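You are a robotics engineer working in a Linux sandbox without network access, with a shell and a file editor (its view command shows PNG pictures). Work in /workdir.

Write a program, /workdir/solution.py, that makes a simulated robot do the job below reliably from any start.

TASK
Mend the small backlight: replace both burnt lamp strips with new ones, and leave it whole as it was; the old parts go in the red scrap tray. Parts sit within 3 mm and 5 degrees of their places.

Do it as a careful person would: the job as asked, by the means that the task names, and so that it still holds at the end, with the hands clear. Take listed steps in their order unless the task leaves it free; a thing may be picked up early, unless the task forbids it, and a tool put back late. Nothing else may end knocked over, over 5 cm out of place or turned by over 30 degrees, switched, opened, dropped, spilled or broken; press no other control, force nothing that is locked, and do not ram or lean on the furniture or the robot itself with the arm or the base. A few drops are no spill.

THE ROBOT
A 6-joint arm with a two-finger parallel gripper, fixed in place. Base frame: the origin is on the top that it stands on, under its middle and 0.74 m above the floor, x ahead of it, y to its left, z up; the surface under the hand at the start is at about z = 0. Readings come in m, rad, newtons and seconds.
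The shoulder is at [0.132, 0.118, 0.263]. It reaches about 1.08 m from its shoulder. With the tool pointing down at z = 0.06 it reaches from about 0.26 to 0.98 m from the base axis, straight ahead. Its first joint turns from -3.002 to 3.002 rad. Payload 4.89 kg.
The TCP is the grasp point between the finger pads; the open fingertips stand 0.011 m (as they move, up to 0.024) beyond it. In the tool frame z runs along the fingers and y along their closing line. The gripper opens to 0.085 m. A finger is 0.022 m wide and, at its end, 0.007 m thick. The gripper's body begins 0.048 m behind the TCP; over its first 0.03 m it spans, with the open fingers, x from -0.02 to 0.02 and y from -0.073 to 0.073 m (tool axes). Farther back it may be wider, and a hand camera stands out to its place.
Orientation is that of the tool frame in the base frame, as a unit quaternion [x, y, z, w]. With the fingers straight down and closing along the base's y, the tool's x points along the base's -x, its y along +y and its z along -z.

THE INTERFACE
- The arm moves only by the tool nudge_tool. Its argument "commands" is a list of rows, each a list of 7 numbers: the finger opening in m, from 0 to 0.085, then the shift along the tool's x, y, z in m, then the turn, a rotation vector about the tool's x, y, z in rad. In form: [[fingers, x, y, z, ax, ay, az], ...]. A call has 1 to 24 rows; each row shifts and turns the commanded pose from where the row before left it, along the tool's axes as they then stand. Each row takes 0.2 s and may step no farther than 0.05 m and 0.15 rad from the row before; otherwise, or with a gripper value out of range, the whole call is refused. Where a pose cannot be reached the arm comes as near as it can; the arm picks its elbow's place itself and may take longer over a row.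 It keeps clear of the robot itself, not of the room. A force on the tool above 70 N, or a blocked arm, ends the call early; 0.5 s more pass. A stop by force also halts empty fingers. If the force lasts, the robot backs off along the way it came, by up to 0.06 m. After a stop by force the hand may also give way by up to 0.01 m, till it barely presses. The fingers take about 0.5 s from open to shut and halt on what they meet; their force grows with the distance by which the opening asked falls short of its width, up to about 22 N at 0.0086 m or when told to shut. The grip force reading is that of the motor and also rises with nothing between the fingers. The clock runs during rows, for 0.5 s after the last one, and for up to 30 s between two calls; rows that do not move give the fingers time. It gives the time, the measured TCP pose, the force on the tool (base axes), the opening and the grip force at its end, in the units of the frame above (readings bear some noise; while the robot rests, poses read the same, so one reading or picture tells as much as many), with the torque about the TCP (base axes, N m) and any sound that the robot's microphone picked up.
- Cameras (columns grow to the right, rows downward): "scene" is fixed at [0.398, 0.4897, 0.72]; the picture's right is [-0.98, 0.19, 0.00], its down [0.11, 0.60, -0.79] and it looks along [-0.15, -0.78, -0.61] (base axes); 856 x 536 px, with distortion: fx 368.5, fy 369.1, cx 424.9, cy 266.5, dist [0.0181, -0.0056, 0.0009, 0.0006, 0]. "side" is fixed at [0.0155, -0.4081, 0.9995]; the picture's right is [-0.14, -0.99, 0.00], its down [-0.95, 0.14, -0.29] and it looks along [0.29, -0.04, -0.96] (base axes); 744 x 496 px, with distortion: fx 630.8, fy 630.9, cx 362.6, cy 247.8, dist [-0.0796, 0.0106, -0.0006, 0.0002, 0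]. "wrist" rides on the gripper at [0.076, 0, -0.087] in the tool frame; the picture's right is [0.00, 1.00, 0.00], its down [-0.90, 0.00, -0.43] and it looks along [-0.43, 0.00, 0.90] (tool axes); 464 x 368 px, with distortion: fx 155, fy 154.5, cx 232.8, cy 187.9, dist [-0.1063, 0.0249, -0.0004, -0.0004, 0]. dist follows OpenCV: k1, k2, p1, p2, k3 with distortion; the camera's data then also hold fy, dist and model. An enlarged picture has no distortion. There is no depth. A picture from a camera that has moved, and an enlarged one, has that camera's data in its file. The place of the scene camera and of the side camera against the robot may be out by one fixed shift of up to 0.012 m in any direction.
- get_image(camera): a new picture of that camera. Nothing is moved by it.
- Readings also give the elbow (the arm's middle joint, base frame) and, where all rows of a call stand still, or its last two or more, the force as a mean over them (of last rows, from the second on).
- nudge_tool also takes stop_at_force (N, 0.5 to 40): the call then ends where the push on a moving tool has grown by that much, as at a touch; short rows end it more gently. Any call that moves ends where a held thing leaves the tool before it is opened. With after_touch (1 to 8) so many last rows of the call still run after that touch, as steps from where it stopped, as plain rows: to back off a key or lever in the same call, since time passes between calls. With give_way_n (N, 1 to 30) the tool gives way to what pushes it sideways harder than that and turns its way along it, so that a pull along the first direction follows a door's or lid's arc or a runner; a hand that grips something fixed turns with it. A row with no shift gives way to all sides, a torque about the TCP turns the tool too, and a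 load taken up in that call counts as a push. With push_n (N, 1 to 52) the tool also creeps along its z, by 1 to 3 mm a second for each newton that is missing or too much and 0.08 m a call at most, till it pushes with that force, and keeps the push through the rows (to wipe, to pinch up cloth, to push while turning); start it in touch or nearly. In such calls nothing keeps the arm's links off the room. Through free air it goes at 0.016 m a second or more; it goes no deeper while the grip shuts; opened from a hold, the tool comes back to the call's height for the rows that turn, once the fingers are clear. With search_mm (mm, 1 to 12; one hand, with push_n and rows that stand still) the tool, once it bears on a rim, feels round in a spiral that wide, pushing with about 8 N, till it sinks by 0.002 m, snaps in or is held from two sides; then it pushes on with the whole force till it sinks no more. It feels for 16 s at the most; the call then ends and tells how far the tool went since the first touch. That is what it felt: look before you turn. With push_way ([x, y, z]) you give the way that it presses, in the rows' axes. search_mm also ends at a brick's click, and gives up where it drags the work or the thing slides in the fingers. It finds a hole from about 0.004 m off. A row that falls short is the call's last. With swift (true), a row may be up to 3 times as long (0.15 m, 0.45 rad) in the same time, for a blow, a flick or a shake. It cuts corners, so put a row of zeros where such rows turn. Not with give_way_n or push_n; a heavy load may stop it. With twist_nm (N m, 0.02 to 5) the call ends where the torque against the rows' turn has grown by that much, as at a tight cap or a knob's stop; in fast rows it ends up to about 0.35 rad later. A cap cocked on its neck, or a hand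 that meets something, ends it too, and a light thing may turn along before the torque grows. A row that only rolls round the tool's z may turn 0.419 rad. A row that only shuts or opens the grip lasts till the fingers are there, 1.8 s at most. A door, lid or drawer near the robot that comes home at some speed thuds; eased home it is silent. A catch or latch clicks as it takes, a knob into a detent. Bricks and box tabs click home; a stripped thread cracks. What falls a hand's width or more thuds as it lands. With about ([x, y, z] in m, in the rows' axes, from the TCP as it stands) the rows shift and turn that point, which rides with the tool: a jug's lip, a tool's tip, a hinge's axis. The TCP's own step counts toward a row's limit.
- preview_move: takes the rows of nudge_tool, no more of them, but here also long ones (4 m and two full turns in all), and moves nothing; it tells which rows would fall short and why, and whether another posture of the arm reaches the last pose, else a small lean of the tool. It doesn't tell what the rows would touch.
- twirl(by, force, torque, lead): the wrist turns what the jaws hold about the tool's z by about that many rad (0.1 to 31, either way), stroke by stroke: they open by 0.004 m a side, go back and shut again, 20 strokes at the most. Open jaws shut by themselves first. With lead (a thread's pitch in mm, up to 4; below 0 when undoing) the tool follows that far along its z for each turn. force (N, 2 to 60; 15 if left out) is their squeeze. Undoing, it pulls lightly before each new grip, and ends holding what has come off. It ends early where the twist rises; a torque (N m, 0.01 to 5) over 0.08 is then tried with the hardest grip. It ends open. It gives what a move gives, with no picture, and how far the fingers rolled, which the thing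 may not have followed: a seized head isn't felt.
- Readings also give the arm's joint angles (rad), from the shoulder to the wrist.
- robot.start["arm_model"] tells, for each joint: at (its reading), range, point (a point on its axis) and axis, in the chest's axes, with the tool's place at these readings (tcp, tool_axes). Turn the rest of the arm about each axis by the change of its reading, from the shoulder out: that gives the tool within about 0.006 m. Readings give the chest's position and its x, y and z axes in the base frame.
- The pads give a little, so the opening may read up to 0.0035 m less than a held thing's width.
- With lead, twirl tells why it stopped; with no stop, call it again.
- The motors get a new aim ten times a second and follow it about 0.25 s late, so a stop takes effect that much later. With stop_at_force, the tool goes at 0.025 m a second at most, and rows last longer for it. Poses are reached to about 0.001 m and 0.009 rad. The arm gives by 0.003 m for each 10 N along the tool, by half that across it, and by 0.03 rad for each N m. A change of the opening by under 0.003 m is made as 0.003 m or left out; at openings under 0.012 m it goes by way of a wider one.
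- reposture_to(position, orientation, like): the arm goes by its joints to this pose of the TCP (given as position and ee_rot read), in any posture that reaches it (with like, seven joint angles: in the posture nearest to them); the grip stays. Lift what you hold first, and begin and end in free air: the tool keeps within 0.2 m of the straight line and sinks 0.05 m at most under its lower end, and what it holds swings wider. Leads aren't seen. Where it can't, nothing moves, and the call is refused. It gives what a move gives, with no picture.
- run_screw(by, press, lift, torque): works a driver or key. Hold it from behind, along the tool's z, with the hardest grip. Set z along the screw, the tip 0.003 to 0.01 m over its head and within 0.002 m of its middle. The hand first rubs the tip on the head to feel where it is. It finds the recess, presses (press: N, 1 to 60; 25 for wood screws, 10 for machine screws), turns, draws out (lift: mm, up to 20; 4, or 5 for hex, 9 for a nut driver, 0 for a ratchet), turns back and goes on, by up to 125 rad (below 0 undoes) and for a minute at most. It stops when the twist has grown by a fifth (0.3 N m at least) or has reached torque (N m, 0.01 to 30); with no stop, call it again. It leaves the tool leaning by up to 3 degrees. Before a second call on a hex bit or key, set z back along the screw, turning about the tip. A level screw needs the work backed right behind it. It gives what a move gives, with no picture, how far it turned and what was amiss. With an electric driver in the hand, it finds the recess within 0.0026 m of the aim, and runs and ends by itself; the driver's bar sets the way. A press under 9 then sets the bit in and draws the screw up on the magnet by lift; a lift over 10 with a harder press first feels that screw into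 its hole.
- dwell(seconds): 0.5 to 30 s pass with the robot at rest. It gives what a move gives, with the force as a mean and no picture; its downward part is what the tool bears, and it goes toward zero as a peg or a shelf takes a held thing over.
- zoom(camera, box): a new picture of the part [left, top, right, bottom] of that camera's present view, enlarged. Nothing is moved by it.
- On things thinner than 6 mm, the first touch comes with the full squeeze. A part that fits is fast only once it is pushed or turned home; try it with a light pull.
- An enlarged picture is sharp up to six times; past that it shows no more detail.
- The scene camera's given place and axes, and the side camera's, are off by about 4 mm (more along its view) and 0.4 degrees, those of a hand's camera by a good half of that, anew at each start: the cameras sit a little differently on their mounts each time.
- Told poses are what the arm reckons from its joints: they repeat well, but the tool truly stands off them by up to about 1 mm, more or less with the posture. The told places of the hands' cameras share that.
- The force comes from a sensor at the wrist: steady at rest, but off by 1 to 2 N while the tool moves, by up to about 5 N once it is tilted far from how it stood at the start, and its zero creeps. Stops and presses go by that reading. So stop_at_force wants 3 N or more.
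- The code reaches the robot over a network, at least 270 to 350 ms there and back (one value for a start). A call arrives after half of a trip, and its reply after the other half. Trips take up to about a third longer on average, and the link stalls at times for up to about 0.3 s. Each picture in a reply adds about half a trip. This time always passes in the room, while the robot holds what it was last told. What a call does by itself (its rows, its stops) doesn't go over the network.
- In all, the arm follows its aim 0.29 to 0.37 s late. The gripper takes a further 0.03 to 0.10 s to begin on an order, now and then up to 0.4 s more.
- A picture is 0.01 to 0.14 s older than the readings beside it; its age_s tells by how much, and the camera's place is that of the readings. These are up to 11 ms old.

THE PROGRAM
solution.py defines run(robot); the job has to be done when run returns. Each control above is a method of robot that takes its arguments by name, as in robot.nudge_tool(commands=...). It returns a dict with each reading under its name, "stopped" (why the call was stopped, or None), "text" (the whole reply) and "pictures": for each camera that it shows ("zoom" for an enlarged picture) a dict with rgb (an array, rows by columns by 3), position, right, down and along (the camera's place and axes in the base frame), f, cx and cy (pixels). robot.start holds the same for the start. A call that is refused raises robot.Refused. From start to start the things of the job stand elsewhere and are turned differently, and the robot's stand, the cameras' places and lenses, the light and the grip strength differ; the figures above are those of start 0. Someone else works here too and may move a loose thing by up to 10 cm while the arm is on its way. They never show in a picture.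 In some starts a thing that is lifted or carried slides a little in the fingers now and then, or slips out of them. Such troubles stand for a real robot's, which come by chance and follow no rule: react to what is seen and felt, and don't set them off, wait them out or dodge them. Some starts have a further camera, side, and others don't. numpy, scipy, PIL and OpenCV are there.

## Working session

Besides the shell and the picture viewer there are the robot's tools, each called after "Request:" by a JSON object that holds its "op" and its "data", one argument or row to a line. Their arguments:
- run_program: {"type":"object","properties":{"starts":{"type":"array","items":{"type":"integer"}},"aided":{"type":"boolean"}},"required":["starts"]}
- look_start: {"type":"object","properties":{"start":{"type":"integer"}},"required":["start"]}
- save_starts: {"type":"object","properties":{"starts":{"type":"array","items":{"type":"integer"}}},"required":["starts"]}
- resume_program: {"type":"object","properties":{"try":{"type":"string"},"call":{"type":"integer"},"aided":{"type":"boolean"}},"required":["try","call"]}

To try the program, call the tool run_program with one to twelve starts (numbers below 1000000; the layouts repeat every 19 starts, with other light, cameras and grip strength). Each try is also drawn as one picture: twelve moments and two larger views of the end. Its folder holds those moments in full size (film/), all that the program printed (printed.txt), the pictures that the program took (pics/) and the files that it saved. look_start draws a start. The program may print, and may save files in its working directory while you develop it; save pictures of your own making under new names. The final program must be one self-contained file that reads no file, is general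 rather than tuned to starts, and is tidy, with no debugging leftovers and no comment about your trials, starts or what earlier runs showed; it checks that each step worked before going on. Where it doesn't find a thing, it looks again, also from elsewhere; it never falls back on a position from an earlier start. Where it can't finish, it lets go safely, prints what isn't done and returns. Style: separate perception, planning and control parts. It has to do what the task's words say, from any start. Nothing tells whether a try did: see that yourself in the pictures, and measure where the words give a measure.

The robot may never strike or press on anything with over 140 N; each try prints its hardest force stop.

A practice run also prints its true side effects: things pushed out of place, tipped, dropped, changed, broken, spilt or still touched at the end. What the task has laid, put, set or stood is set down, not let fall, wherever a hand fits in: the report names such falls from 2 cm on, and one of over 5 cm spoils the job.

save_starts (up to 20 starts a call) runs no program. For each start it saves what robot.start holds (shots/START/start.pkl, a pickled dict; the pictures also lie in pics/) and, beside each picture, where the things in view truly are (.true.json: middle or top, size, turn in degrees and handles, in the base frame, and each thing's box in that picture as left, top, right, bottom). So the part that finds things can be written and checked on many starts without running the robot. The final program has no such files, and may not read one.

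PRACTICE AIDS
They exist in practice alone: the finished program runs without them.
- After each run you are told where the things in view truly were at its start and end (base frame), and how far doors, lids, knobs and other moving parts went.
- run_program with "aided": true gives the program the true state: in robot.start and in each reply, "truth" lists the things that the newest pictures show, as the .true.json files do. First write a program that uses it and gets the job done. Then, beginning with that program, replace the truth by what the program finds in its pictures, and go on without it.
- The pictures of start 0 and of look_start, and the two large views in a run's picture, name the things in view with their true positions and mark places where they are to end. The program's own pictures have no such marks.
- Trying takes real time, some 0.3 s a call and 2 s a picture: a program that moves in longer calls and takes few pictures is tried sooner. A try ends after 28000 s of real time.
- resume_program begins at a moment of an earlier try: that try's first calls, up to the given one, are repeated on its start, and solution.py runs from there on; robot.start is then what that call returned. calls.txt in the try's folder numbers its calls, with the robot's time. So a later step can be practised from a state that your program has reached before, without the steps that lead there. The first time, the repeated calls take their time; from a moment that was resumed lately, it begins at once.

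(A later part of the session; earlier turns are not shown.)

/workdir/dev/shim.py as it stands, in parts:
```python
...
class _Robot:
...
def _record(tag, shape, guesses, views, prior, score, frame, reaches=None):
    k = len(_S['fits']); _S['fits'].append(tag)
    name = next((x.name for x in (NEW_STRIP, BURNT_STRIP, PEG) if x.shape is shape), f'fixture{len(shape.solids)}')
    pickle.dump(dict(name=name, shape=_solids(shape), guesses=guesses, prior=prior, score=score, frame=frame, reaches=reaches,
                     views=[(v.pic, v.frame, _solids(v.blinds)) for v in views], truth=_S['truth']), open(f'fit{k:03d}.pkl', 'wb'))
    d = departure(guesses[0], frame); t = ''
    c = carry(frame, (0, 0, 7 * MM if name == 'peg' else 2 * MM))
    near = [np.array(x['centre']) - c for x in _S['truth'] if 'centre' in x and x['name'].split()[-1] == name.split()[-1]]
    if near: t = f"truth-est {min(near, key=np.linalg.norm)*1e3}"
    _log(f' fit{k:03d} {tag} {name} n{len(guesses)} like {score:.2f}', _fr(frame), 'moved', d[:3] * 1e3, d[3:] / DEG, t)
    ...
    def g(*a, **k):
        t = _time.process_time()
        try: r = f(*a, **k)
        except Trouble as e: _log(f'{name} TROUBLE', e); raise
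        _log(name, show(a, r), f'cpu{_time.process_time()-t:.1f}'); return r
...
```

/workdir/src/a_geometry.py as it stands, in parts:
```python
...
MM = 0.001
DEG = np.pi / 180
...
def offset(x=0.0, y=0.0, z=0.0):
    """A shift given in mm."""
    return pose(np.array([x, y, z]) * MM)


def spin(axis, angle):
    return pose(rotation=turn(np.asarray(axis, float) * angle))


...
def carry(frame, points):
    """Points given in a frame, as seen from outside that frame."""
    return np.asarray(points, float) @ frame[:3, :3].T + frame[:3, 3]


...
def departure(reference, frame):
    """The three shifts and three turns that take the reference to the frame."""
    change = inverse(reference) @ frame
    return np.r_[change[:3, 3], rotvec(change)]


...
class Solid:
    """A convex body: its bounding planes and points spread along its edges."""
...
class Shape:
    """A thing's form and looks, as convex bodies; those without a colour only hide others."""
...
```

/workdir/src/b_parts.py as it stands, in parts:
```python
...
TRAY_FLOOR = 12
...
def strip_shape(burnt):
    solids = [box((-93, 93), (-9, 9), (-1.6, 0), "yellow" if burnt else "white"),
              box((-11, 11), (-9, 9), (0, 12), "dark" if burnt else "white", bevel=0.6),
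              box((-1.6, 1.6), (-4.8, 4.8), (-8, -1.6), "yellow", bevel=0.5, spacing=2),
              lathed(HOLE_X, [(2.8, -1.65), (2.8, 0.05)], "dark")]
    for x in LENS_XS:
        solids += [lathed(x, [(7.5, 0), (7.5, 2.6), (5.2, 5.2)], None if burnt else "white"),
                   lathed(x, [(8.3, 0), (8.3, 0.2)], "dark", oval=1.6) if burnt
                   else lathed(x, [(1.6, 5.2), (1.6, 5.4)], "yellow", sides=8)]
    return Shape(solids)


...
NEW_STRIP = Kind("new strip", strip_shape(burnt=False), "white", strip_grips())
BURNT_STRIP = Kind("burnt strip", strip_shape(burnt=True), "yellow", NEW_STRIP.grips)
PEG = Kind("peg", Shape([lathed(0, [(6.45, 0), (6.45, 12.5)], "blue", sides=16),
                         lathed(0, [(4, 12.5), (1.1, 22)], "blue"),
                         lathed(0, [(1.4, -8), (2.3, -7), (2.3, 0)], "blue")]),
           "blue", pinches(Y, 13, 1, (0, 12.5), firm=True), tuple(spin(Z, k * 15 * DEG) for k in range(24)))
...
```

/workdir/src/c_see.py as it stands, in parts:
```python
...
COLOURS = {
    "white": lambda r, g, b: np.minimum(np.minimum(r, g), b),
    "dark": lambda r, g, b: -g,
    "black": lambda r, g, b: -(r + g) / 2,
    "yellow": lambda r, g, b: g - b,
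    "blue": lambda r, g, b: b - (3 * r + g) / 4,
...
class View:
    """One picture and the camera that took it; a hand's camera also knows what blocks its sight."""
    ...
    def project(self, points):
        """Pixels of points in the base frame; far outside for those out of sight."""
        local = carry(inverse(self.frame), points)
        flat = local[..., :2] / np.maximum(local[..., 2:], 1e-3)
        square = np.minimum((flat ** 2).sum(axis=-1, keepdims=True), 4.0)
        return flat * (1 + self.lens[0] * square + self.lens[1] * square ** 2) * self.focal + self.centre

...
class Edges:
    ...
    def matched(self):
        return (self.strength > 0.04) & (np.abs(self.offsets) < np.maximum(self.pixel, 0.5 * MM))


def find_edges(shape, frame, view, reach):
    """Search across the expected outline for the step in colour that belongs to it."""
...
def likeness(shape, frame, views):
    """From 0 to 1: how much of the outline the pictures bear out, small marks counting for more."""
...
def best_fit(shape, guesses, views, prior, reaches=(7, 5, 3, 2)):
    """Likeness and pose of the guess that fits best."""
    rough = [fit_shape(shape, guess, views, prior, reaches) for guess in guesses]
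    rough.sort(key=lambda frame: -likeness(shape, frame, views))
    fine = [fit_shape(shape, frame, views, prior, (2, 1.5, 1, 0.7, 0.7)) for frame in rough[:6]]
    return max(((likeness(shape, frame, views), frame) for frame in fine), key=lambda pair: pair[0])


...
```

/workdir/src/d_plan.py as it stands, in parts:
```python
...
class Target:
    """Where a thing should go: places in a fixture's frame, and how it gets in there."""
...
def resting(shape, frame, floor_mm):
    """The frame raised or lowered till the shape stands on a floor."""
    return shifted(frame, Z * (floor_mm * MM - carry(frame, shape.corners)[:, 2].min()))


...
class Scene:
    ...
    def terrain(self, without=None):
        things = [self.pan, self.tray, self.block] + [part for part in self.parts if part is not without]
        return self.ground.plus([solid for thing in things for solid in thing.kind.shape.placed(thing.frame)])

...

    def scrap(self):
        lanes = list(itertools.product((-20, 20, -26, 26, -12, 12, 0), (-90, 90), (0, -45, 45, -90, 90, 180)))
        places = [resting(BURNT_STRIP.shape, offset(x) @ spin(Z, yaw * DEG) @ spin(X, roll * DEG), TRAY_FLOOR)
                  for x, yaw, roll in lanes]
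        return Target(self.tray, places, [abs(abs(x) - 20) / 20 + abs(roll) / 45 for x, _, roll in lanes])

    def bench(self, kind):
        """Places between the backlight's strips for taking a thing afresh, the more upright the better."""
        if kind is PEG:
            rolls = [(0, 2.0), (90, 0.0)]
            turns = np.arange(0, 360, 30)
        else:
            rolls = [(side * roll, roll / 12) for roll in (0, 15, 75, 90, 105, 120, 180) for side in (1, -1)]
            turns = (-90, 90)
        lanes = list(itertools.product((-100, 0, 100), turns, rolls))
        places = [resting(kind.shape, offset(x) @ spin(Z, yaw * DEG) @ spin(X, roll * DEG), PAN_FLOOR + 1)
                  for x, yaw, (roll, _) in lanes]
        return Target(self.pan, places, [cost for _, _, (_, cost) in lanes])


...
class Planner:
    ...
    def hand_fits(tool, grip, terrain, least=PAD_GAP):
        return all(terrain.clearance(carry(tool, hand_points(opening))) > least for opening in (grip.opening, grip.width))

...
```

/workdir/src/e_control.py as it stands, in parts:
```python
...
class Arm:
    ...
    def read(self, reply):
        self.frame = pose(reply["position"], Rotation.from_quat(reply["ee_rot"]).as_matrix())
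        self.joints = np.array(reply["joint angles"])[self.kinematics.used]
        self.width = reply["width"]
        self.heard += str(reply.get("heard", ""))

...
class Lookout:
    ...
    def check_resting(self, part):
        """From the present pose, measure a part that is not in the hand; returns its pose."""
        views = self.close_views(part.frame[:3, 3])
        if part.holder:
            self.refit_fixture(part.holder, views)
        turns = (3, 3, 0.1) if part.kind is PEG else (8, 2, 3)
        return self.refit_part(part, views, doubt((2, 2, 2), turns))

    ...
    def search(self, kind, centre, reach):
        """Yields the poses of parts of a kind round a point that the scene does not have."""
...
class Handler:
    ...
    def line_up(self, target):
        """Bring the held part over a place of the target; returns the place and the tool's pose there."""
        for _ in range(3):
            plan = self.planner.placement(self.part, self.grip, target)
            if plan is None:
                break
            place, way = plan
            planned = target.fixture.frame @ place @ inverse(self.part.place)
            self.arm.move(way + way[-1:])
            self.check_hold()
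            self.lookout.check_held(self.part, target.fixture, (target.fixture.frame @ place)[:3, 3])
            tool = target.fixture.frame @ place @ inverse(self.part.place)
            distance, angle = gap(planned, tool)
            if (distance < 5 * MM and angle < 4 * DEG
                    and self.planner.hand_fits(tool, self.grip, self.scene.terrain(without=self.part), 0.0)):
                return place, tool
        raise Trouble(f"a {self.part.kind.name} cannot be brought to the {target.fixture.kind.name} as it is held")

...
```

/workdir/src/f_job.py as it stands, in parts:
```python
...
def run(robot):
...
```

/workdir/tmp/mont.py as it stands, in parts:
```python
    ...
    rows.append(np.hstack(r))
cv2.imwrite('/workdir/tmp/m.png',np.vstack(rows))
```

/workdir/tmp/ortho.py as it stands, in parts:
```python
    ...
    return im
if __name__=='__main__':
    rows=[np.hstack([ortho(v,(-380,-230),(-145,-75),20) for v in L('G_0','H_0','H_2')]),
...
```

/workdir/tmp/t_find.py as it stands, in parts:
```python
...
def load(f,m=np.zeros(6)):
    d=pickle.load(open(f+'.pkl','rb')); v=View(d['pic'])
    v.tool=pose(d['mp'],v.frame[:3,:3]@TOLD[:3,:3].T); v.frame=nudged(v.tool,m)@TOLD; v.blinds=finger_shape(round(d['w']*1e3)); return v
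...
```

```bash
cd /workdir; grep "fit[0-9]\|slip\|lower\|f25" runs/012_start18/log.txt | sed 's/  */ /g; s/pitch //; s/roll //; s/yaw //; s/truth-est/t/' | cut -c1-170
```

```text
 23.8 #16 slip [-1.1 -0.3 3.2] [-2.1 1.2 0.6] pan [ 292. -520.4 0. ] -90.0433633737693
 23.8 #16 fit000 cal fixture90 n1 like 0.83 [-0.2 1.6 0.0 | -0.0 0.0 -0.0] moved [-0.2 1.6 0. ] [-0. 0. -0.] 
 29.6 #20 fit001 new strip n96 like 0.98 [-270.2 24.9 20.3 | -90.0 0.2 -0.0] moved [ 4.4 -0.6 11.3] [ -0.4 -0. 180. ] t [-0.1 0.3 -0.3]
 29.6 #21 fit002 new strip n96 like 0.98 [-330.0 24.9 20.4 | -90.1 0.3 -2.8] moved [ 4.4 -5.4 11.4] [ -0.4 -4.4 179.8] t [-0.1 0.6 -0.4]
 29.6 #22 fit003 new strip n96 like 0.17 [-136.9 -43.0 18.6 | 97.7 -0.2 129.8] moved [14.1 4.6 9.6] [129.8 1.8 1. ] t [42.8 15. 7.7]
 29.6 #23 fit004 new strip n96 like 0.29 [-141.7 -156.3 26.0 | -93.0 0.1 81.2] moved [11.2 14.6 17. ] [ 5.9 114.1 133.1] t [156.1 6.6 -1.3]
 39.1 #26 fit005 new strip n97 like 0.98 [-270.1 24.9 20.6 | -89.9 0.4 0.5] moved [-0.1 0.1 0.3] [0.5 0.1 0. ] t [-0.1 0.3 -0.6]
 44.2 #29 fit006 new strip n97 like 0.98 [-330.1 25.0 20.1 | -90.0 0.1 -0.3] moved [-0.1 -0.1 -0.3] [ 2.5 -0.1 0. ] t [-0.2 0.3 -0.1]
 51.9 #35 fit007 fixture90 n1 like 0.88 [-0.1 -0.1 -0.0 | -0.1 0.0 -0.0] moved [-0.1 -0.1 -0. ] [-0. 0. -0.1] 
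 51.9 #35 fit008 peg n1 like 0.93 [-150.2 -55.9 22.9 | -90.1 0.5 -0.5] moved [-0.1 -0.1 -0.2] [-0.5 0.5 -0. ] t [-0.2 0.3 0.1]
 63.8 #43 fit009 peg n1 like 0.55 [-269.0 -111.0 65.1 | -119.8 1.7 -0.3] moved [-0.7 0.3 -0.2] [-0.2 1.7 -0.1] t [-1. 0.2 -0.1]
 63.8 #43 fit010 fixture3 n1 like 0.93 [-300.3 -111.5 0.7 | -0.1 0.0 -0.0] moved [-0.3 -0.5 0.7] [-0. 0. -0.1] 
 72.5 #47 lower (np.True_, '[-269.2 -108.8 48.4 | -120.1 -16.8 0.2]') cpu0.0
 75.9 #51 fit011 fixture6 n1 like 0.93 [-299.9 -111.5 0.3 | -0.2 0.0 0.0] moved [ 0.4 -0.1 0.3] [ 0. 0. -0.1] 
 75.9 #51 fit012 peg n1 like 0.87 [-269.7 -111.8 20.2 | -120.2 0.4 0.1] moved [ 0.1 0.2 -0.1] [0.2 0.4 0. ] t [-0.3 0.6 -0.2]
 81.0 #57 fit013 fixture87 n1 like 0.84 [-0.1 -0.2 -0.2 | 0.0 0.0 -0.1] moved [-0. -0.1 -0.2] [-0.1 0. 0.1] 
 81.0 #57 fit014 burnt strip n1 like 0.81 [-150.1 0.0 23.2 | -90.0 -0.3 0.1] moved [-0.2 -0. 0.4] [ 0.1 -0.2 0. ] t [-0.1 0.4 -0.2]
 95.5 #65 fit015 burnt strip n1 like 0.70 [285.6 1.1 66.3 | -89.4 0.2 -0.1] moved [0.4 0.9 1.5] [-0.3 -0.1 0.2] t [ 1.2 1.1 -0.3]
 95.5 #65 fit016 fixture5 n1 like 0.96 [305.2 -0.8 0.4 | -0.1 -0.0 0.0] moved [ 0.2 -0.8 0.4] [ 0. -0. -0.1] 
 102.8 #68 lower (np.True_, '[284.2 -0.5 44.0 | -90.3 0.1 0.3]') cpu0.0
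 106.1 #72 fit017 burnt strip n1 like 0.50 [285.2 -1.1 20.9 | -90.2 -0.4 -5.2] moved [ 0.3 -0. 0.5] [-5.2 -0.4 -0.2] t [ 0.4 0.8 -0.9]
 113.9 #78 fit018 new strip n1 like 0.95 [-270.0 24.7 20.4 | -89.9 -0.3 -0.1] moved [ 0.2 0.1 -0.2] [-0.6 -0.7 0. ] t [ 0.1 0.4 -0.4]
 126.5 #86 fit019 new strip n1 like 0.91 [-149.2 0.1 65.7 | -90.0 0.5 0.2] moved [-0.5 0.7 -0.2] [-0.1 0.7 0.2] t [-0.2 0.2 0.3]
 126.5 #86 fit020 fixture75 n1 like 0.88 [0.1 -0.2 -0.4 | 0.0 -0.0 0.0] moved [ 0.1 -0. -0.4] [ 0. -0. 0.] 
 135.2 #89 mv14 g0 f25 [-151.1 -0.2 46.6 | -89.7 -1.0 0.1] F [-1.5 4.9 20.7] w18.0 snap 
 136.3 #90 lower (True, '[-150.7 -0.5 46.6 | -90.2 -0.7 0.1]') cpu0.0
 139.7 #94 fit021 fixture87 n1 like 0.85 [-0.1 0.2 -0.1 | 0.2 0.0 0.0] moved [-0.2 0.4 -0.1] [0. 0. 0.1] 
 139.7 #94 fit022 new strip n1 like 0.94 [-150.1 -0.0 23.2 | -89.7 -0.1 -0.0] moved [-0.3 -0. 0.3] [ 0. -0.2 0.1] t [-0.1 0.3 -0.2]
 145.0 #100 fit023 fixture6 n1 like 0.91 [-300.1 -111.2 0.4 | -0.2 0.0 0.0] moved [-0.3 0.3 0.4] [0. 0. 0.1] 
 145.0 #100 fit024 peg n1 like 0.88 [-270.0 -111.5 20.4 | -120.2 0.3 0.0] moved [ 0.1 0.2 -0.1] [0.1 0.3 0. ] t [-0.7 0.3 -0.4]
 157.6 #108 fit025 peg n1 like 0.75 [-149.6 -56.1 64.4 | -120.0 1.3 -0.1] moved [-0.4 0.4 -0.4] [-0.2 1.6 -0. ] t [-0.9 0.7 0.6]
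 157.6 #108 fit026 fixture87 n1 like 0.85 [0.2 0.3 -0.4 | 0.0 0.0 0.0] moved [ 0.3 0.1 -0.4] [ 0. 0. -0.1] 
 166.2 #111 mv14 g0 f25 [-148.8 -53.5 48.2 | -119.9 -16.7 -0.1] F [ 1.7 5.9 18.7] w13.0 snap 
 167.3 #112 lower (True, '[-148.9 -53.3 49.7 | -120.0 -16.6 0.2]') cpu0.0
 170.7 #116 fit027 fixture90 n1 like 0.88 [0.3 0.6 -0.6 | 0.2 -0.0 -0.0] moved [ 0. 0.2 -0.6] [-0. -0. 0.1] 
 170.7 #116 fit028 peg n1 like 0.83 [-149.8 -55.6 21.7 | -119.8 0.9 -0.4] moved [-0.2 -0.3 -0.6] [-0.4 0.9 0. ] t [-0.4 0.6 0.3]
 176.1 #122 fit029 fixture90 n1 like 0.85 [0.0 0.1 -0.0 | -0.1 0.0 0.0] moved [-0.2 -0.5 -0. ] [ 0. 0. -0.3] 
 176.1 #122 fit030 peg n1 like 0.91 [49.9 -55.9 22.9 | -90.1 0.7 -0.5] moved [-0.1 -0.1 -0. ] [-0.5 0.7 -0. ] t [0. 0.3 0.1]
 189.7 #130 fit031 peg n1 like 0.55 [-269.8 -110.0 64.7 | -120.4 2.0 0.1] moved [-0.4 0.4 0.1] [-0.1 2. -0. ] t [-0.9 0.4 -0.7]
 189.7 #130 fit032 fixture3 n1 like 0.93 [-300.1 -111.4 0.9 | -0.1 0.0 -0.0] moved [-0. -0.1 0.9] [-0. 0. 0.1] 
 198.4 #134 lower (np.True_, '[-268.9 -108.4 47.2 | -120.1 -17.0 0.1]') cpu0.0
 202.0 #138 fit033 fixture6 n1 like 0.93 [-300.1 -111.5 0.4 | -0.1 0.0 0.0] moved [ 0. -0.1 0.4] [ 0. 0. -0.1] 
 202.0 #138 fit034 peg n1 like 0.89 [-270.1 -111.5 20.3 | -120.1 0.5 0.1] moved [-0.1 0. -0.1] [0.2 0.5 0. ] t [-0.7 0.2 -0.3]
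 208.5 #144 fit035 fixture87 n1 like 0.83 [-0.1 -0.4 0.1 | 0.0 0.1 -0.1] moved [-0.2 -0.5 0.1] [-0.1 0.1 0.1] 
 208.5 #144 fit036 burnt strip n1 like 0.74 [50.0 -0.1 23.1 | -90.0 -0.2 -0.4] moved [-0.2 0. 0. ] [-0.3 -0. -0. ] t [ 0.1 0.4 -0.1]
 221.9 #152 fit037 burnt strip n1 like 0.75 [326.6 -1.1 65.2 | -89.8 -0.5 -0.4] moved [0.3 0.9 0.4] [-0.3 -0.6 0.1] t [ 1.3 1.1 -0.2]
 221.9 #152 fit038 fixture5 n1 like 0.68 [305.4 0.4 0.3 | 0.1 0.0 -0.0] moved [0.1 1.2 0.3] [-0. 0. 0.2] 
 229.1 #155 lower (np.True_, '[324.3 0.7 45.3 | -89.9 0.5 0.3]') cpu0.0
 232.5 #159 fit039 burnt strip n1 like 0.54 [325.9 0.8 20.8 | -90.1 -0.3 -4.8] moved [-0.3 0.6 0.5] [-4.8 -0.3 -0.2] t [ 0.5 0.5 -0.8]
 241.7 #166 fit040 new strip n1 like 0.96 [-330.0 24.7 20.6 | -89.9 -0.5 -0.1] moved [0.3 0.2 0.5] [ 0.2 -0.6 0.1] t [ 0.1 0.5 -0.6]
 255.9 #174 fit041 new strip n1 like 0.87 [50.6 -1.7 65.4 | -89.5 0.2 0.1] moved [-0.3 0.9 -0.1] [0.1 0.4 0.3] t [ 0.7 0.1 -0.4]
 255.9 #174 fit042 fixture75 n1 like 0.89 [-0.1 -0.5 -0.5 | -0.0 0.0 -0.0] moved [-0. -0.1 -0.5] [-0. 0. -0.1] 
 264.6 #177 mv14 g0 f25 [49.4 -0.0 46.5 | -90.6 -0.2 -0.6] F [-0.5 5.1 18.1] w18.0 snap 
 265.7 #178 lower (True, '[49.1 -0.3 46.4 | -90.3 -0.4 -0.1]') cpu0.0
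 269.5 #182 fit043 fixture87 n1 like 0.90 [0.1 -0.6 0.0 | -0.1 0.0 -0.1] moved [ 0.2 -0.1 0. ] [-0.1 0. -0.1] 
 269.5 #182 fit044 new strip n1 like 0.97 [50.1 -0.4 23.0 | -90.2 -0.1 -0.1] moved [-0.3 0. -0. ] [-0. 0. -0.1] t [0.5 0.5 0. ]
 275.9 #188 fit045 fixture6 n1 like 0.92 [-300.1 -111.5 0.4 | -0.2 -0.0 0.0] moved [ 0. -0.1 0.4] [ 0. -0. -0.] 
 275.9 #188 fit046 peg n1 like 0.90 [-270.0 -111.6 20.3 | -120.2 0.5 0.2] moved [-0.1 0. -0.1] [0.2 0.5 0. ] t [-0.6 0.3 -0.3]
 289.6 #196 fit047 peg n1 like 0.70 [50.4 -57.6 63.7 | -120.3 0.4 0.1] moved [ 0.2 0.6 -0.6] [-0.2 0.8 -0. ] t [-0.3 0.7 1.3]
 289.6 #196 fit048 fixture87 n1 like 0.90 [0.1 -0.4 -0.5 | -0.1 -0.1 0.0] moved [ 0. 0.3 -0.5] [ 0. -0.1 0. ] 
 298.2 #199 mv14 g0 f25 [51.4 -52.8 48.0 | -120.3 -16.4 0.0] F [-1.4 5.7 16.3] w13.0 snap 
 299.4 #200 lower (True, '[51.1 -53.1 49.6 | -120.1 -15.8 0.2]') cpu0.0
 303.1 #204 fit049 fixture90 n1 like 0.89 [0.0 -0.0 -0.4 | -0.1 -0.0 0.0] moved [-0.1 0.3 -0.4] [ 0. -0. -0.] 
 303.1 #204 fit050 peg n1 like 0.87 [50.3 -55.7 21.8 | -120.1 1.4 -0.4] moved [-0.6 0.1 -0.8] [-0.5 1.4 -0. ] t [-0.1 0.6 0.2]
```

```bash
cd /workdir; cat > tmp/fitlib.py <<'E'
import pickle,sys,glob,os
exec(''.join(open(f).read() for f in sorted(glob.glob('/workdir/src/[a-e]_*.py'))))
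np.set_printoptions(precision=2,suppress=True,linewidth=200)
KINDS={k.name:k for k in (NEW_STRIP,BURNT_STRIP,PEG)}
def mk(so): return None if so is None else Shape([Solid(*s) for s in so])
def loadfit(run,k):
    d=pickle.load(open(f'/workdir/runs/{run}/fit{k:03d}.pkl' if not run.startswith('/') else f'{run}/fit{k:03d}.pkl','rb'))
    d['shape']=KINDS[d['name']].shape if d['name'] in KINDS else mk(d['shape']); V=[]
    for pic,frame,bl in d['views']:
        pic=dict(pic); pic['rgb']=cv2.imdecode(pic['rgb'],1); v=View(pic); v.rgb=pic['rgb']; v.frame=frame; v.blinds=mk(bl); V.append(v)
    d['views']=V; return d
def draw(shape,frame,v,scale=1,tag=''):
    im=cv2.resize(v.rgb[:,:,::-1].copy(),None,fx=scale,fy=scale,interpolation=cv2.INTER_CUBIC)
    e=find_edges(shape,frame,v,.0007); ok=e.matched()
    for p,o in zip(v.project(carry(frame,e.points)),ok):
        cv2.circle(im,tuple(((p+.5)*scale*16-8).astype(int)),16,(0,255,0) if o else (0,0,255),-1,cv2.LINE_AA,4)
    cv2.putText(im,tag,(4,16),0,0.5,(0,255,255),1); return cv2.resize(im,(464,374)) if im.shape[:2]!=(374,464) else im
def sheet(ims,cols=4):
    ims=ims+[ims[0]*0]*(-len(ims)%cols); cv2.imwrite('/workdir/tmp/m.png',np.vstack([np.hstack(ims[i:i+cols]) for i in range(0,len(ims),cols)]))
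if __name__=='__main__':
    ims=[]
    for a in sys.argv[1:]:
        if 'start' in a or '/' in a: run=a; continue
        k,*w=a.split(':'); d=loadfit(run,int(k))
        for i,v in enumerate(d['views']):
            if not w or str(i) in w: ims.append(draw(d['shape'],d['frame'],v,tag=f"{run[-7:]} {k}:{i} {d['score']:.2f}"))
    sheet(ims)
E
cat > tmp/sl.sh <<'E'
# slice of a log: run from-call to-call
awk -v a=$2 -v b=$3 '{n=substr($2,2)+0; if(n>=a&&n<=b) print}' runs/$1/log.txt | sed 's/  */ /g; s/pitch //; s/roll //; s/yaw //; s/truth-est/t/; s/np.float64//; s/ cpu[0-9.]*//' | cut -c1-${W:-170}
E
sh tmp/sl.sh 012_start3 43 60; sh tmp/sl.sh 012_start3 109 148; python3 tmp/fitlib.py 012_start3 9:1 11:1 27:1 30:1 012_start18 9:1 25:1 17
```

```text
 65.3 #43 fit009 peg n1 like 0.59 [-269.4 -111.1 65.9 | -119.9 0.2 -0.3] moved [-0.3 0.5 0.2] [-0.2 0.4 -0.1] t [ 1.2 0.6 -0.9]
 65.3 #43 fit010 fixture3 n1 like 0.65 [-299.9 -111.9 0.7 | -0.2 0.0 -0.0] moved [ 0.1 -0.9 0.7] [-0. 0. -0.2] 
 68.8 #44 mv3 g0 f6 [-268.0 -107.0 61.1 | -120.5 -30.3 0.3] F [0.6 0.4 1.3] w13.3 
 70.2 #45 mv2 g0 f6 [-267.0 -107.0 58.0 | -120.5 -30.2 0.4] F [0.7 0.4 1. ] w13.3 
 72.0 #46 mv10 g0 f6 [-267.0 -107.0 55.5 | -120.5 -30.3 0.3] F [0.1 0.7 1.4] w12.7 stopped in row 5: the force on the tool changed by as much as was aske
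 73.2 #47 mv1 g0 f- [-266.9 -106.9 55.6 | -120.5 -30.3 0.2] F [-0.2 0.5 1.4] w12.7 
 73.2 #47 lower (np.False_, '[-267.6 -106.8 48.2 | -120.2 -30.4 0.2]')
 75.9 #48 mv5 g0 f38 [-267.2 -107.0 92.8 | -120.3 -30.8 0.1] F [0.5 0.2 0.1] w12.7 
 75.9 #49 placement [-269.9 -112.0 20.7 | -120.2 -0.0 0.0]
 78.2 #50 mv4 g0 f- [-267.4 -107.1 92.8 | -120.1 -30.1 0.5] F [0.8 0.1 0.3] w12.7 
 78.2 #52 fit011 peg n1 like 0.54 [-269.2 -112.0 65.1 | -120.0 1.1 0.1] moved [-0.3 0.2 -0.2] [-0.1 0.8 -0.1] t [ 0.8 1.3 -1.1]
 78.2 #52 fit012 fixture3 n1 like 0.71 [-299.8 -111.9 0.8 | 0.1 -0.0 -0.0] moved [ 0.1 -0. 0.8] [-0. -0. 0.3] 
 81.7 #53 mv3 g0 f6 [-268.3 -106.1 61.1 | -120.0 -31.4 0.3] F [1. 0.5 1.3] w12.7 
 83.1 #54 mv2 g0 f6 [-267.4 -106.2 58.1 | -120.0 -31.4 0.3] F [0.6 0.4 1.2] w12.7 
 86.0 #55 mv10 g0 f6 [-267.4 -106.2 48.0 | -120.0 -31.4 0.3] F [0.6 0.4 4.4] w12.7 stopped in row 10: the force on the tool changed by as much as was ask
 87.1 #56 mv1 g0 f- [-267.4 -106.2 48.0 | -120.0 -31.4 0.3] F [0.2 0.1 1.2] w12.7 
 87.1 #56 lower (np.True_, '[-267.7 -106.5 48.5 | -119.9 -31.3 0.4]')
 88.5 #57 mv1 g21 f- [-267.4 -106.2 47.9 | -120.0 -31.4 0.3] F [0.2 0. 1.1] w21.7 
 90.5 #58 mv5 g21 f- [-268.1 -106.5 83.4 | -120.0 -31.4 0.3] F [0.9 0.4 0.5] w21.7 
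 90.5 #60 fit013 fixture6 n1 like 0.85 [-299.6 -111.9 1.2 | 0.1 0.0 -0.0] moved [ 0.2 -0. 1.2] [-0. 0. 0.] 
 90.5 #60 fit014 peg n1 like 0.93 [-269.0 -111.4 20.9 | -119.9 2.4 1.6] moved [-0.7 0.3 -0.2] [ 1.6 2.4 -0. ] t [ 0.5 0.9 -0.9]
 90.5 #60 leave
 90.5 #60 bring DONE peg -> peg block real 116
 161.4 #109 fit025 fixture6 n1 like 0.94 [-299.6 -112.0 1.2 | 0.1 0.0 -0.0] moved [ 0. -0.1 1.2] [-0. 0. -0.] 
 161.4 #109 fit026 peg n1 like 0.92 [-269.0 -111.5 20.9 | -119.9 2.4 1.6] moved [-0.7 0.3 -0.3] [ 1.6 2.4 -0. ] t [ 0.6 1. -0.9]
 164.7 #110 mv3 g21 f6 [-267.2 -106.7 58.3 | -120.9 -27.9 1.6] F [0.5 0. 0.9] w20.8 
 166.7 #111 mv5 g21 f6 [-268.0 -107.4 48.3 | -121.1 -27.7 2.1] F [0.1 0. 1.3] w20.8 
 168.0 #112 mv1 g0 f- [-268.4 -107.4 48.4 | -121.0 -27.2 1.7] F [-0.4 1.6 1.4] w12.7 
 171.0 #113 mv6 g0 f38 [-268.1 -107.6 92.5 | -121.1 -27.3 1.9] F [ 0.1 -0.3 0.1] w12.7 
 171.0 #113 take
 171.0 #114 placement [-150.1 -56.2 22.9 | -120.0 0.1 0.0]
 174.1 #115 mv8 g0 f- [-147.5 -51.2 92.5 | -120.0 -30.0 0.3] F [ 0.4 -0.1 0.8] w12.7 
 174.1 #117 fit027 peg n1 like 0.69 [-149.9 -56.9 64.2 | -120.0 -1.9 -0.1] moved [ 0.9 0.7 -1. ] [-0.3 -2. -0.2] t [1.1 0.6 1.8]
 174.1 #117 fit028 fixture87 n1 like 0.94 [-0.2 -0.3 0.1 | -0.0 -0.0 -0.0] moved [-0.1 -0.2 0.1] [-0. -0. -0.] 
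 177.4 #118 mv3 g0 f6 [-148.9 -51.7 64.3 | -120.0 -28.0 0.2] F [0.5 0.1 1.2] w12.7 
 178.8 #119 mv2 g0 f6 [-148.7 -50.9 61.4 | -120.0 -28.0 0.2] F [0.2 0.3 1.3] w12.7 
 182.6 #120 mv14 g0 f25 [-148.5 -51.5 49.1 | -119.9 -28.3 0.2] F [-4. 0.2 19.4] w12.7 snap 
 183.8 #121 mv1 g0 f- [-148.5 -51.5 49.2 | -120.0 -28.1 0.1] F [-1. -0.3 5.4] w12.7 
 183.8 #121 lower (True, '[-148.4 -51.4 51.6 | -120.0 -28.0 0.3]')
 185.5 #122 mv1 g21 f- [-148.5 -51.5 49.1 | -120.0 -28.0 0.2] F [ 0.1 -0.4 1.1] w20.8 
 187.5 #123 mv5 g21 f- [-148.9 -51.5 82.6 | -120.0 -28.0 0.2] F [0.3 0.2 0.4] w20.8 
 187.5 #125 fit029 fixture90 n1 like 0.92 [0.1 -0.3 -0.2 | -0.1 -0.0 -0.0] moved [ 0.3 -0. -0.2] [-0. -0. -0.1] 
 187.5 #125 fit030 peg n1 like 0.93 [-149.2 -54.8 21.8 | -120.1 6.2 0.2] moved [-1.5 0. -1. ] [ 0.2 6.2 -0. ] t [0.2 0.8 0.3]
 187.5 #125 leave TROUBLE a peg does not sit right
 190.3 #126 mv3 g21 f- [-148.6 -50.9 102.5 | -120.0 -28.0 0.2] F [0.9 0.2 0.5] w20.8 
 190.3 #126 get_clear
 190.3 #128 transfer ('peg', 'backlight', 24, ((0.45), 0.013000000000000001, '[-148.0 -52.4 50.0 | -120.1 -8.8 0.2]'))
 193.7 #130 mv6 g21 f- [-148.0 -52.5 81.8 | -119.9 -8.9 0.4] F [ 0.4 -0.3 0.2] w20.8 
 193.7 #132 fit031 peg n1 like 0.87 [-150.1 -55.6 22.5 | -120.1 1.9 -0.1] moved [ 1.1 -0.4 0.8] [-0.4 -4.3 -0. ] t [ 0.8 0.7 -0.5]
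 196.7 #133 mv3 g21 f6 [-147.5 -51.5 60.0 | -119.8 -12.9 0.1] F [ 0. -0.1 0.3] w20.8 
 198.7 #134 mv5 g21 f6 [-147.2 -51.7 51.2 | -120.2 -13.0 -0.4] F [ 0.4 -0.4 0.4] w20.8 
 200.0 #135 mv1 g0 f- [-147.8 -51.3 51.2 | -120.2 -13.4 -0.4] F [-0.1 0.6 0.7] w12.7 
 202.9 #136 mv6 g0 f38 [-147.8 -51.3 94.1 | -120.2 -13.4 -0.4] F [-0.2 -0.1 0. ] w12.7 pop 
 202.9 #136 take
 202.9 #137 placement [-150.0 -56.1 22.8 | -120.1 0.0 0.0]
 205.1 #138 mv4 g0 f- [-147.9 -51.0 92.7 | -120.3 -14.7 0.2] F [ 0.2 -0.2 0.2] w12.7 
 205.1 #140 fit032 peg n1 like 0.80 [-150.0 -56.4 63.9 | -120.4 0.5 -0.1] moved [ 0.1 0.8 -0.2] [-0.3 0.3 -0.1] t [1.1 0.2 0.1]
 205.1 #140 fit033 fixture87 n1 like 0.97 [-0.0 -0.3 0.1 | -0.0 -0.0 -0.0] moved [-0.1 -0. 0.1] [-0. -0. 0.] 
 208.6 #141 mv3 g0 f6 [-147.5 -51.1 65.7 | -119.9 -15.4 0.4] F [ 0.3 -0.2 0.6] w12.7 
 210.0 #142 mv2 g0 f6 [-148.4 -50.7 61.4 | -119.9 -15.4 0.4] F [ 0.7 -0.2 0.4] w12.7 
 213.8 #143 mv14 g0 f25 [-147.8 -49.9 50.3 | -119.9 -15.6 0.4] F [-5.1 1.5 23.1] w12.7 snap 
 214.9 #144 mv1 g0 f- [-147.8 -50.0 50.3 | -119.9 -15.5 0.4] F [-1. 0.4 4.7] w12.7 
 214.9 #144 lower (True, '[-147.9 -50.6 51.8 | -120.0 -15.3 0.3]')
 216.7 #145 mv1 g21 f- [-147.8 -50.0 50.3 | -119.9 -15.4 0.4] F [-0. 0.3 1. ] w20.8 
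 218.8 #146 mv5 g21 f- [-147.9 -50.2 81.7 | -119.7 -15.4 0.0] F [0.1 0.2 0. ] w20.8 
 218.8 #148 fit034 fixture90 n1 like 0.91 [0.0 -0.4 -0.2 | -0.1 -0.1 -0.0] moved [ 0.1 -0.1 -0.2] [-0. -0.1 -0.1] 
 218.8 #148 fit035 peg n1 like 0.86 [-150.0 -55.8 21.9 | -120.1 0.8 0.0] moved [-0.3 -0. -0.7] [-0.1 0.8 0. ] t [0.8 0.9 0.1]
 218.8 #148 leave
 218.8 #148 bring DONE peg -> backlight real 287
```

View /workdir/tmp/m.png

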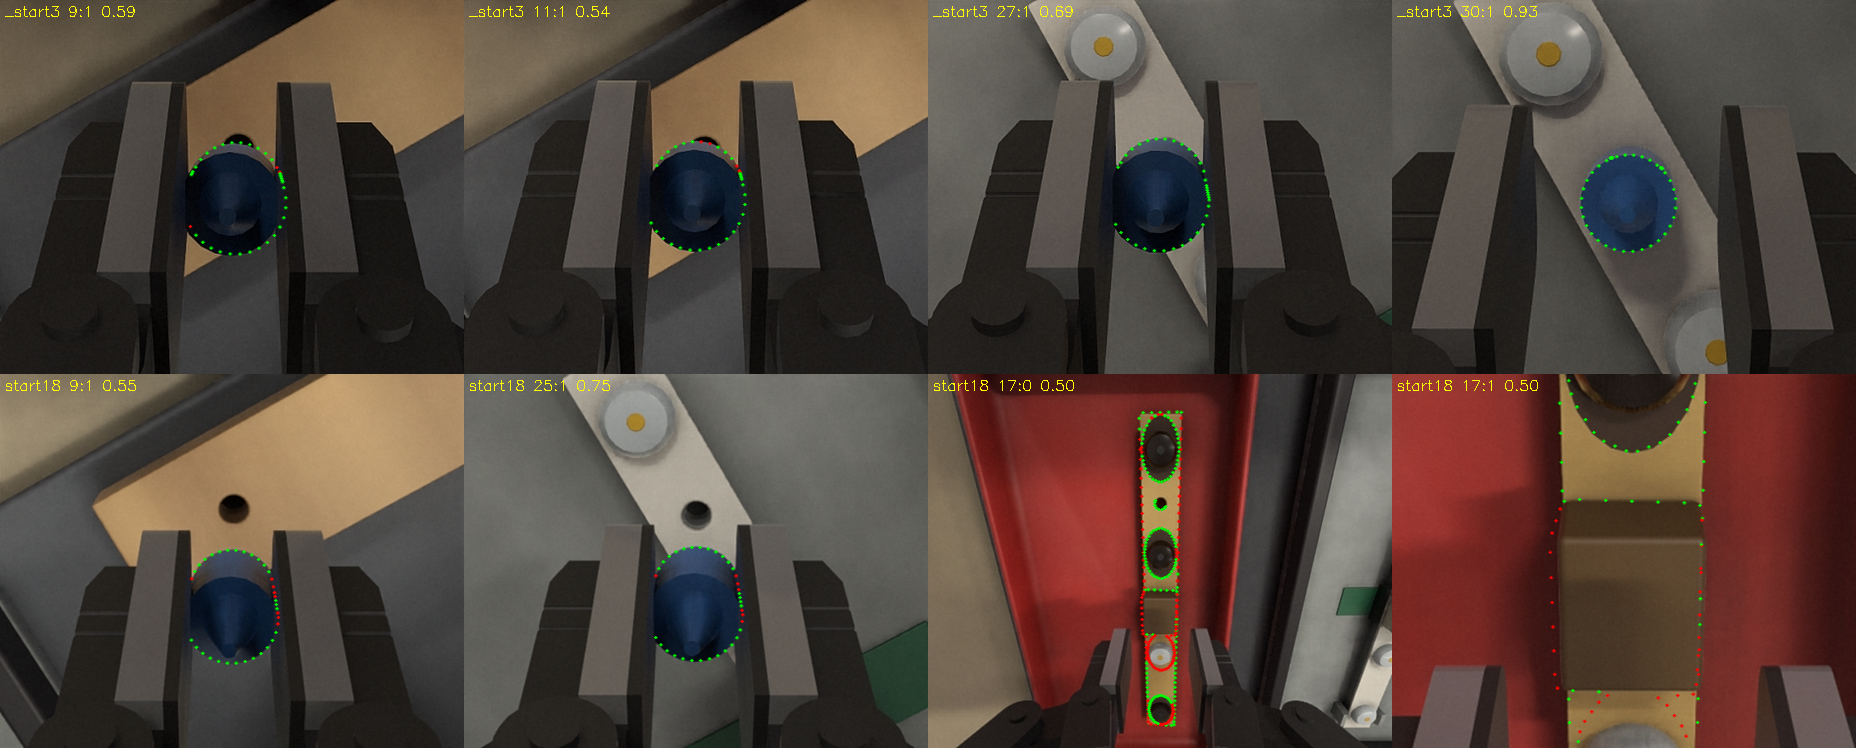

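```bash
cd /workdir; cat > tmp/ed.py <<'E'
def sub(f,*pairs):
    p=f'/workdir/src/{f}.py' if '/' not in f else f; s=open(p).read()
    for a,b in zip(pairs[::2],pairs[1::2]):
        assert s.count(a)==1,(f,s.count(a),a)
        s=s.replace(a,b)
    open(p,'w').write(s)
def between(f,a,b,new):
    p=f'/workdir/src/{f}.py'; s=open(p).read(); assert s.count(a)==1,(a,s.count(a)); i=s.index(a); j=len(s) if b is None else s.index(b,i+1)
    open(p,'w').write(s[:i]+new+s[j:])
E
python3 - <<'E'
import sys; sys.path.insert(0,'/workdir/tmp')
from ed import *
sub('b_parts','(0, 12), "dark" if burnt else "white", bevel','(0, 12), "yellow" if burnt else "white", bevel')
between('d_plan','    def scrap(self):','    def bench(','''    def scrap(self):
        """Lanes in the tray, staggered so that one strip's connector leaves the fingers room at the next."""
        lanes = [(side * x, side * y, cost) for side in (1, -1)
                 for x, y, cost in ((18, 13, 0), (18, -13, 0.3), (23, 13, 0.6), (23, -13, 0.9), (10, 13, 1), (0, -13, 2))]
        ways = list(itertools.product(lanes, (-90, 90), (0, -45, 45, -90, 90, 180)))
        places = [resting(BURNT_STRIP.shape, offset(x, y) @ spin(Z, yaw * DEG) @ spin(X, roll * DEG), TRAY_FLOOR)
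                  for (x, y, _), yaw, roll in ways]
        return Target(self.tray, places, [cost + abs(roll) / 45 for (_, _, cost), _, roll in ways])

''')
sub('e_control','''        turns = (3, 3, 0.1) if part.kind is PEG else (8, 2, 3)
''','''        turns = (0.4, 0.4, 0.1) if part.kind is PEG else (8, 2, 3)
''','''            if (distance < 5 * MM and angle < 4 * DEG
                    and self.planner.hand_fits(tool, self.grip, self.scene.terrain(without=self.part), 0.0)):
                return place, tool
''','''            fits = self.planner.hand_fits(tool, self.grip, self.scene.terrain(without=self.part), 0.0)
            if distance < (5 * MM if fits else 2 * MM) and angle < 4 * DEG:
                return place, tool
''')
E
cat > tmp/t_hand.py <<'E'
from fitlib import *
import re
for run in sys.argv[1:]:
    for l in open(f'/workdir/runs/{run}/log.txt'):
        m=re.search(r'fit(\d+) +(peg|burnt strip) n1',l)
        if not m: continue
        d=loadfit(run,int(m[1])); g=d['guesses'][0]
        if m[2]=='peg' and g[2,3]<0.05: continue
        out=[]
        if m[2]=='peg':
            w,A=np.linalg.eigh(d['prior'][3:,3:]); a=A[:,0]
            for sig in (3,1,0.3):
                P=d['prior'].copy(); P[3:,3:]+=np.outer(a,a)*(1/(sig*DEG)**2-w[0])
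                sc,F=best_fit(d['shape'],[g],d['views'],P,(5,4,3,2)); dd=departure(g,F); out.append(f'{sc:.2f} {dd[:3]*1e3} {dd[4]/DEG:.1f} tip {(carry(F,(0,0,-.008))-carry(g,(0,0,-.008)))*1e3}')
        else:
            sc,F=best_fit(d['shape'],[g],d['views'],d['prior'],(5,4,3,2)); dd=departure(g,F); out.append(f"burnt {d['score']:.2f} -> {sc:.2f} {dd[:3]*1e3} {dd[3:]/DEG}")
        print(run[-3:],m[1],' | '.join(out))
E
cd tmp; sed -i 's/precision=2/precision=1/' fitlib.py; python3 t_hand.py 012_start18 012_start3 012_start0
```

```text
t18 009 0.55 [-0.7  0.3 -0.2] 1.7 tip [ 0.6 -0.7 -0.2] | 0.54 [-0.7  0.3 -0.8] 0.3 tip [ 0.5 -0.6 -0.8] | 0.56 [-0.7  0.3 -1. ] 0.0 tip [ 0.5 -0.6 -1. ]
t18 014 burnt 0.81 -> 0.81 [-0.2 -0.   0.5] [ 0.  -0.3  0. ]
t18 015 burnt 0.70 -> 0.69 [0.4 0.9 1.8] [-0.1 -0.1  0.2]
t18 017 burnt 0.50 -> 0.56 [0.3 0.  0.9] [-0.8 -0.3 -0.3]
t18 025 0.75 [-0.4  0.4 -0.4] 1.6 tip [ 0.4 -0.7 -0.4] | 0.72 [-0.6  0.4 -1. ] 0.3 tip [ 0.3 -0.6 -1. ] | 0.71 [-0.6  0.4 -1.2] 0.0 tip [ 0.3 -0.6 -1.2]
t18 031 0.55 [-0.4  0.4  0.1] 2.0 tip [ 0.4 -0.6  0.1] | 0.53 [-0.4  0.3 -0.4] 0.3 tip [ 0.2 -0.5 -0.4] | 0.53 [-0.4  0.3 -0.6] 0.0 tip [ 0.2 -0.5 -0.6]
t18 036 burnt 0.74 -> 0.75 [-0.2  0.   0.2] [ 0.6 -0.1 -0. ]
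t18 037 burnt 0.75 -> 0.74 [0.3 0.9 0.8] [-0.1 -0.5  0.2]
t18 039 burnt 0.54 -> 0.59 [-0.4  0.6  0.7] [-0.9 -0.4 -0.3]
t18 047 0.70 [ 0.2  0.6 -0.6] 0.8 tip [-0.4 -0.5 -0.6] | 0.68 [ 0.2  0.6 -0.8] 0.1 tip [-0.5 -0.4 -0.8] | 0.68 [ 0.2  0.6 -0.8] 0.0 tip [-0.5 -0.4 -0.8]
rt3 009 0.59 [-0.3  0.5  0.2] 0.4 tip [ 0.5 -0.3  0.2] | 0.58 [-0.3  0.4  0.1] 0.1 tip [ 0.4 -0.3  0.1] | 0.58 [-0.3  0.4  0.1] 0.0 tip [ 0.4 -0.3  0.1]
rt3 011 0.54 [-0.3  0.2 -0.2] 0.8 tip [ 0.5 -0.1 -0.2] | 0.54 [-0.3  0.2 -0.4] 0.2 tip [ 0.4 -0.1 -0.4] | 0.54 [-0.3  0.2 -0.5] 0.0 tip [ 0.3 -0.1 -0.5]
rt3 016 burnt 0.79 -> 0.80 [-0.3 -0.   0.2] [ 0.  -0.1  0. ]
rt3 017 burnt 0.81 -> 0.75 [0.1 0.3 2. ] [-0.1  0.2 -0.2]
rt3 019 burnt 0.59 -> 0.65 [0.  0.1 1.1] [ 0.1 -0.5  0.4]
rt3 027 0.69 [ 0.9  0.7 -1. ] -2.0 tip [-0.9 -0.9 -1. ] | 0.63 [ 0.8  0.6 -0.5] -0.5 tip [-0.7 -0.8 -0.5] | 0.63 [ 0.8  0.6 -0.4] -0.0 tip [-0.6 -0.7 -0.4]
rt3 032 0.80 [ 0.1  0.8 -0.2] 0.3 tip [ 0.2 -0.8 -0.2] | 0.80 [ 0.1  0.8 -0.2] 0.1 tip [ 0.2 -0.8 -0.2] | 0.79 [ 0.1  0.8 -0.3] 0.0 tip [ 0.2 -0.8 -0.3]
rt3 038 0.59 [ 0.8  0.4 -0.3] -1.9 tip [-0.9 -0.7 -0.3] | 0.57 [0.7 0.4 0.1] -0.4 tip [-0.6 -0.5  0.1] | 0.56 [0.7 0.3 0.1] -0.0 tip [-0.6 -0.5  0.1]
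rt3 043 burnt 0.78 -> 0.81 [-0.3  0.   0.3] [-0. -0. -0.]
rt3 044 burnt 0.80 -> 0.75 [0.4 0.2 0.5] [-0.1 -0.2 -0. ]
rt3 046 burnt 0.83 -> 0.75 [-2.4 -0.6 -0.5] [-0.   0.1  0.1]
rt3 048 burnt 0.81 -> 0.76 [2.2 0.6 0.5] [-0.  -0.3 -0.1]
rt3 050 burnt 0.83 -> 0.76 [ 0.1  0.4 -0.1] [-0.1  0.3  0.1]
rt3 052 burnt 0.87 -> 0.82 [-0.3 -0.1 -0.2] [ 0.1 -0.3 -0.1]
rt3 053 burnt 0.83 -> 0.78 [ 0.  -0.1  0.3] [0.6 0.  0. ]
rt3 054 burnt 0.82 -> 0.79 [0.8 0.1 0.8] [-0.  -0.2 -0. ]
rt3 056 burnt 0.83 -> 0.75 [-2.3 -0.4 -0.5] [0.  0.1 0.1]
rt3 058 burnt 0.78 -> 0.75 [1.9 0.7 0.4] [ 0.  -0.  -0.1]
rt3 060 burnt 0.81 -> 0.75 [ 0.  -0.1 -0.1] [-0.   0.2  0.2]
rt3 062 burnt 0.83 -> 0.78 [-0.5  0.4  0.1] [ 0.4 -0.1  0.2]
rt3 063 burnt 0.85 -> 0.79 [ 0.2  0.1 -0.1] [ 0.3 -0.2 -0. ]
rt3 064 burnt 0.79 -> 0.73 [0.1 0.4 1.2] [-0.  -0.2 -0.3]
rt3 066 burnt 0.81 -> 0.74 [-2.  -0.6 -0.3] [0.  0.2 0.1]
rt3 068 burnt 0.75 -> 0.77 [-0.4 -0.4  0.4] [-0.1 -1.1  0.2]
rt3 076 0.67 [ 0.7  0.6 -0.4] -0.8 tip [-0.6 -0.7 -0.4] | 0.66 [ 0.7  0.5 -0.2] -0.2 tip [-0.5 -0.7 -0.2] | 0.66 [ 0.7  0.5 -0.1] -0.0 tip [-0.5 -0.7 -0.1]
rt3 081 0.80 [0.  0.8 0.3] -0.3 tip [ 0.1 -0.8  0.3] | 0.80 [0.1 0.8 0.4] -0.2 tip [ 0.1 -0.8  0.4] | 0.80 [0.1 0.8 0.4] -0.1 tip [ 0.1 -0.8  0.4]
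rt0 009 0.48 [-0.9  0.1  0.4] 3.9 tip [ 1.3 -0.8  0.4] | 0.48 [-0.8  0.   0.4] 0.3 tip [ 0.7 -0.4  0.4] | 0.49 [-0.8  0.   0.4] 0.0 tip [ 0.7 -0.4  0.4]
rt0 014 burnt 0.77 -> 0.79 [-0.2 -0.   0.3] [-0.2 -0.1 -0. ]
rt0 015 burnt 0.62 -> 0.60 [0.1 0.7 1.2] [-0.1 -0.5 -0.1]
rt0 017 burnt 0.49 -> 0.48 [-0.7 -0.1  1. ] [-0.5 -0.6  0.1]
rt0 025 0.64 [ 0.4  0.6 -0.8] 1.1 tip [-0.5 -0.3 -0.8] | 0.63 [ 0.4  0.6 -1.2] 0.3 tip [-0.6 -0.3 -1.2] | 0.63 [ 0.4  0.6 -1.4] 0.0 tip [-0.6 -0.3 -1.4]
rt0 031 0.47 [-0.7  0.4 -0.7] 3.8 tip [ 0.9 -1.  -0.7] | 0.49 [-0.6  0.5 -0.5] 0.3 tip [ 0.3 -0.7 -0.5] | 0.52 [-0.5  0.5 -0.5] 0.0 tip [ 0.2 -0.7 -0.5]
rt0 033 0.59 [0.2 0.2 0.3] -0.7 tip [-0.4 -0.   0.3] | 0.58 [0.2 0.2 0.5] -0.1 tip [-0.3 -0.   0.5] | 0.60 [0.2 0.2 0.5] -0.0 tip [-0.3 -0.   0.5]
rt0 038 burnt 0.71 -> 0.73 [-0.2  0.   0.1] [ 0.3 -0.1 -0. ]
rt0 039 burnt 0.68 -> 0.65 [0.5 0.5 1.2] [-0.1 -0.2 -0.1]
rt0 041 burnt 0.52 -> 0.57 [-0.7  0.2  1. ] [-0.8 -1.  -0.1]
rt0 049 0.63 [-0.6  0.6  0.4] 2.7 tip [ 0.5 -1.   0.4] | 0.60 [-0.5  0.6  0. ] 0.4 tip [ 0.3 -0.8  0. ] | 0.59 [-0.6  0.6 -0.1] 0.0 tip [ 0.2 -0.7 -0.1]
```

```bash
cd /workdir/tmp; python3 - <<'E'
from fitlib import *
ims=[]
for run,k in (('012_start0',17),('012_start18',17),('012_start0',31),('012_start0',9)):
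    d=loadfit(run,k); P=d['prior']
    sc,F=best_fit(d['shape'],d['guesses'],d['views'],P,(5,4,3,2))
    for v in d['views']:
        l=likeness(d['shape'],F,[v]); ims.append(draw(d['shape'],F,v,tag=f'{l:.2f}'))
    for v in d['views']:
        m=COLOURS[KINDS[d['name']].cue](*v.levels); ims.append(cv2.cvtColor(np.clip(m*250+100,0,255).astype(np.uint8),cv2.COLOR_GRAY2BGR))
    print([t for t in d['truth'] if 'burnt' in t['name']][:1])
sheet(ims)
E
```

```text
[{'name': 'burnt lamp strip', 'centre': [0.292, -0.805, 0.022], 'size': [0.018, 0.186, 0.02], 'yaw': -90.0, 'tilt': 0, 'foot_top_z': [0.012, 0.033]}]
[{'name': 'burnt lamp strip', 'centre': [0.291, -0.805, 0.022], 'size': [0.018, 0.186, 0.02], 'yaw': -91.0, 'tilt': 0, 'foot_top_z': [0.012, 0.032]}]
[{'name': 'burnt lamp strip', 'centre': [0.292, -0.805, 0.022], 'size': [0.018, 0.186, 0.02], 'yaw': -90.0, 'tilt': 0, 'foot_top_z': [0.012, 0.032]}]
[{'name': 'burnt lamp strip', 'centre': [0.292, -0.37, 0.025], 'size': [0.018, 0.186, 0.02], 'yaw': -90.0, 'tilt': 0, 'foot_top_z': [0.015, 0.035]}]
```

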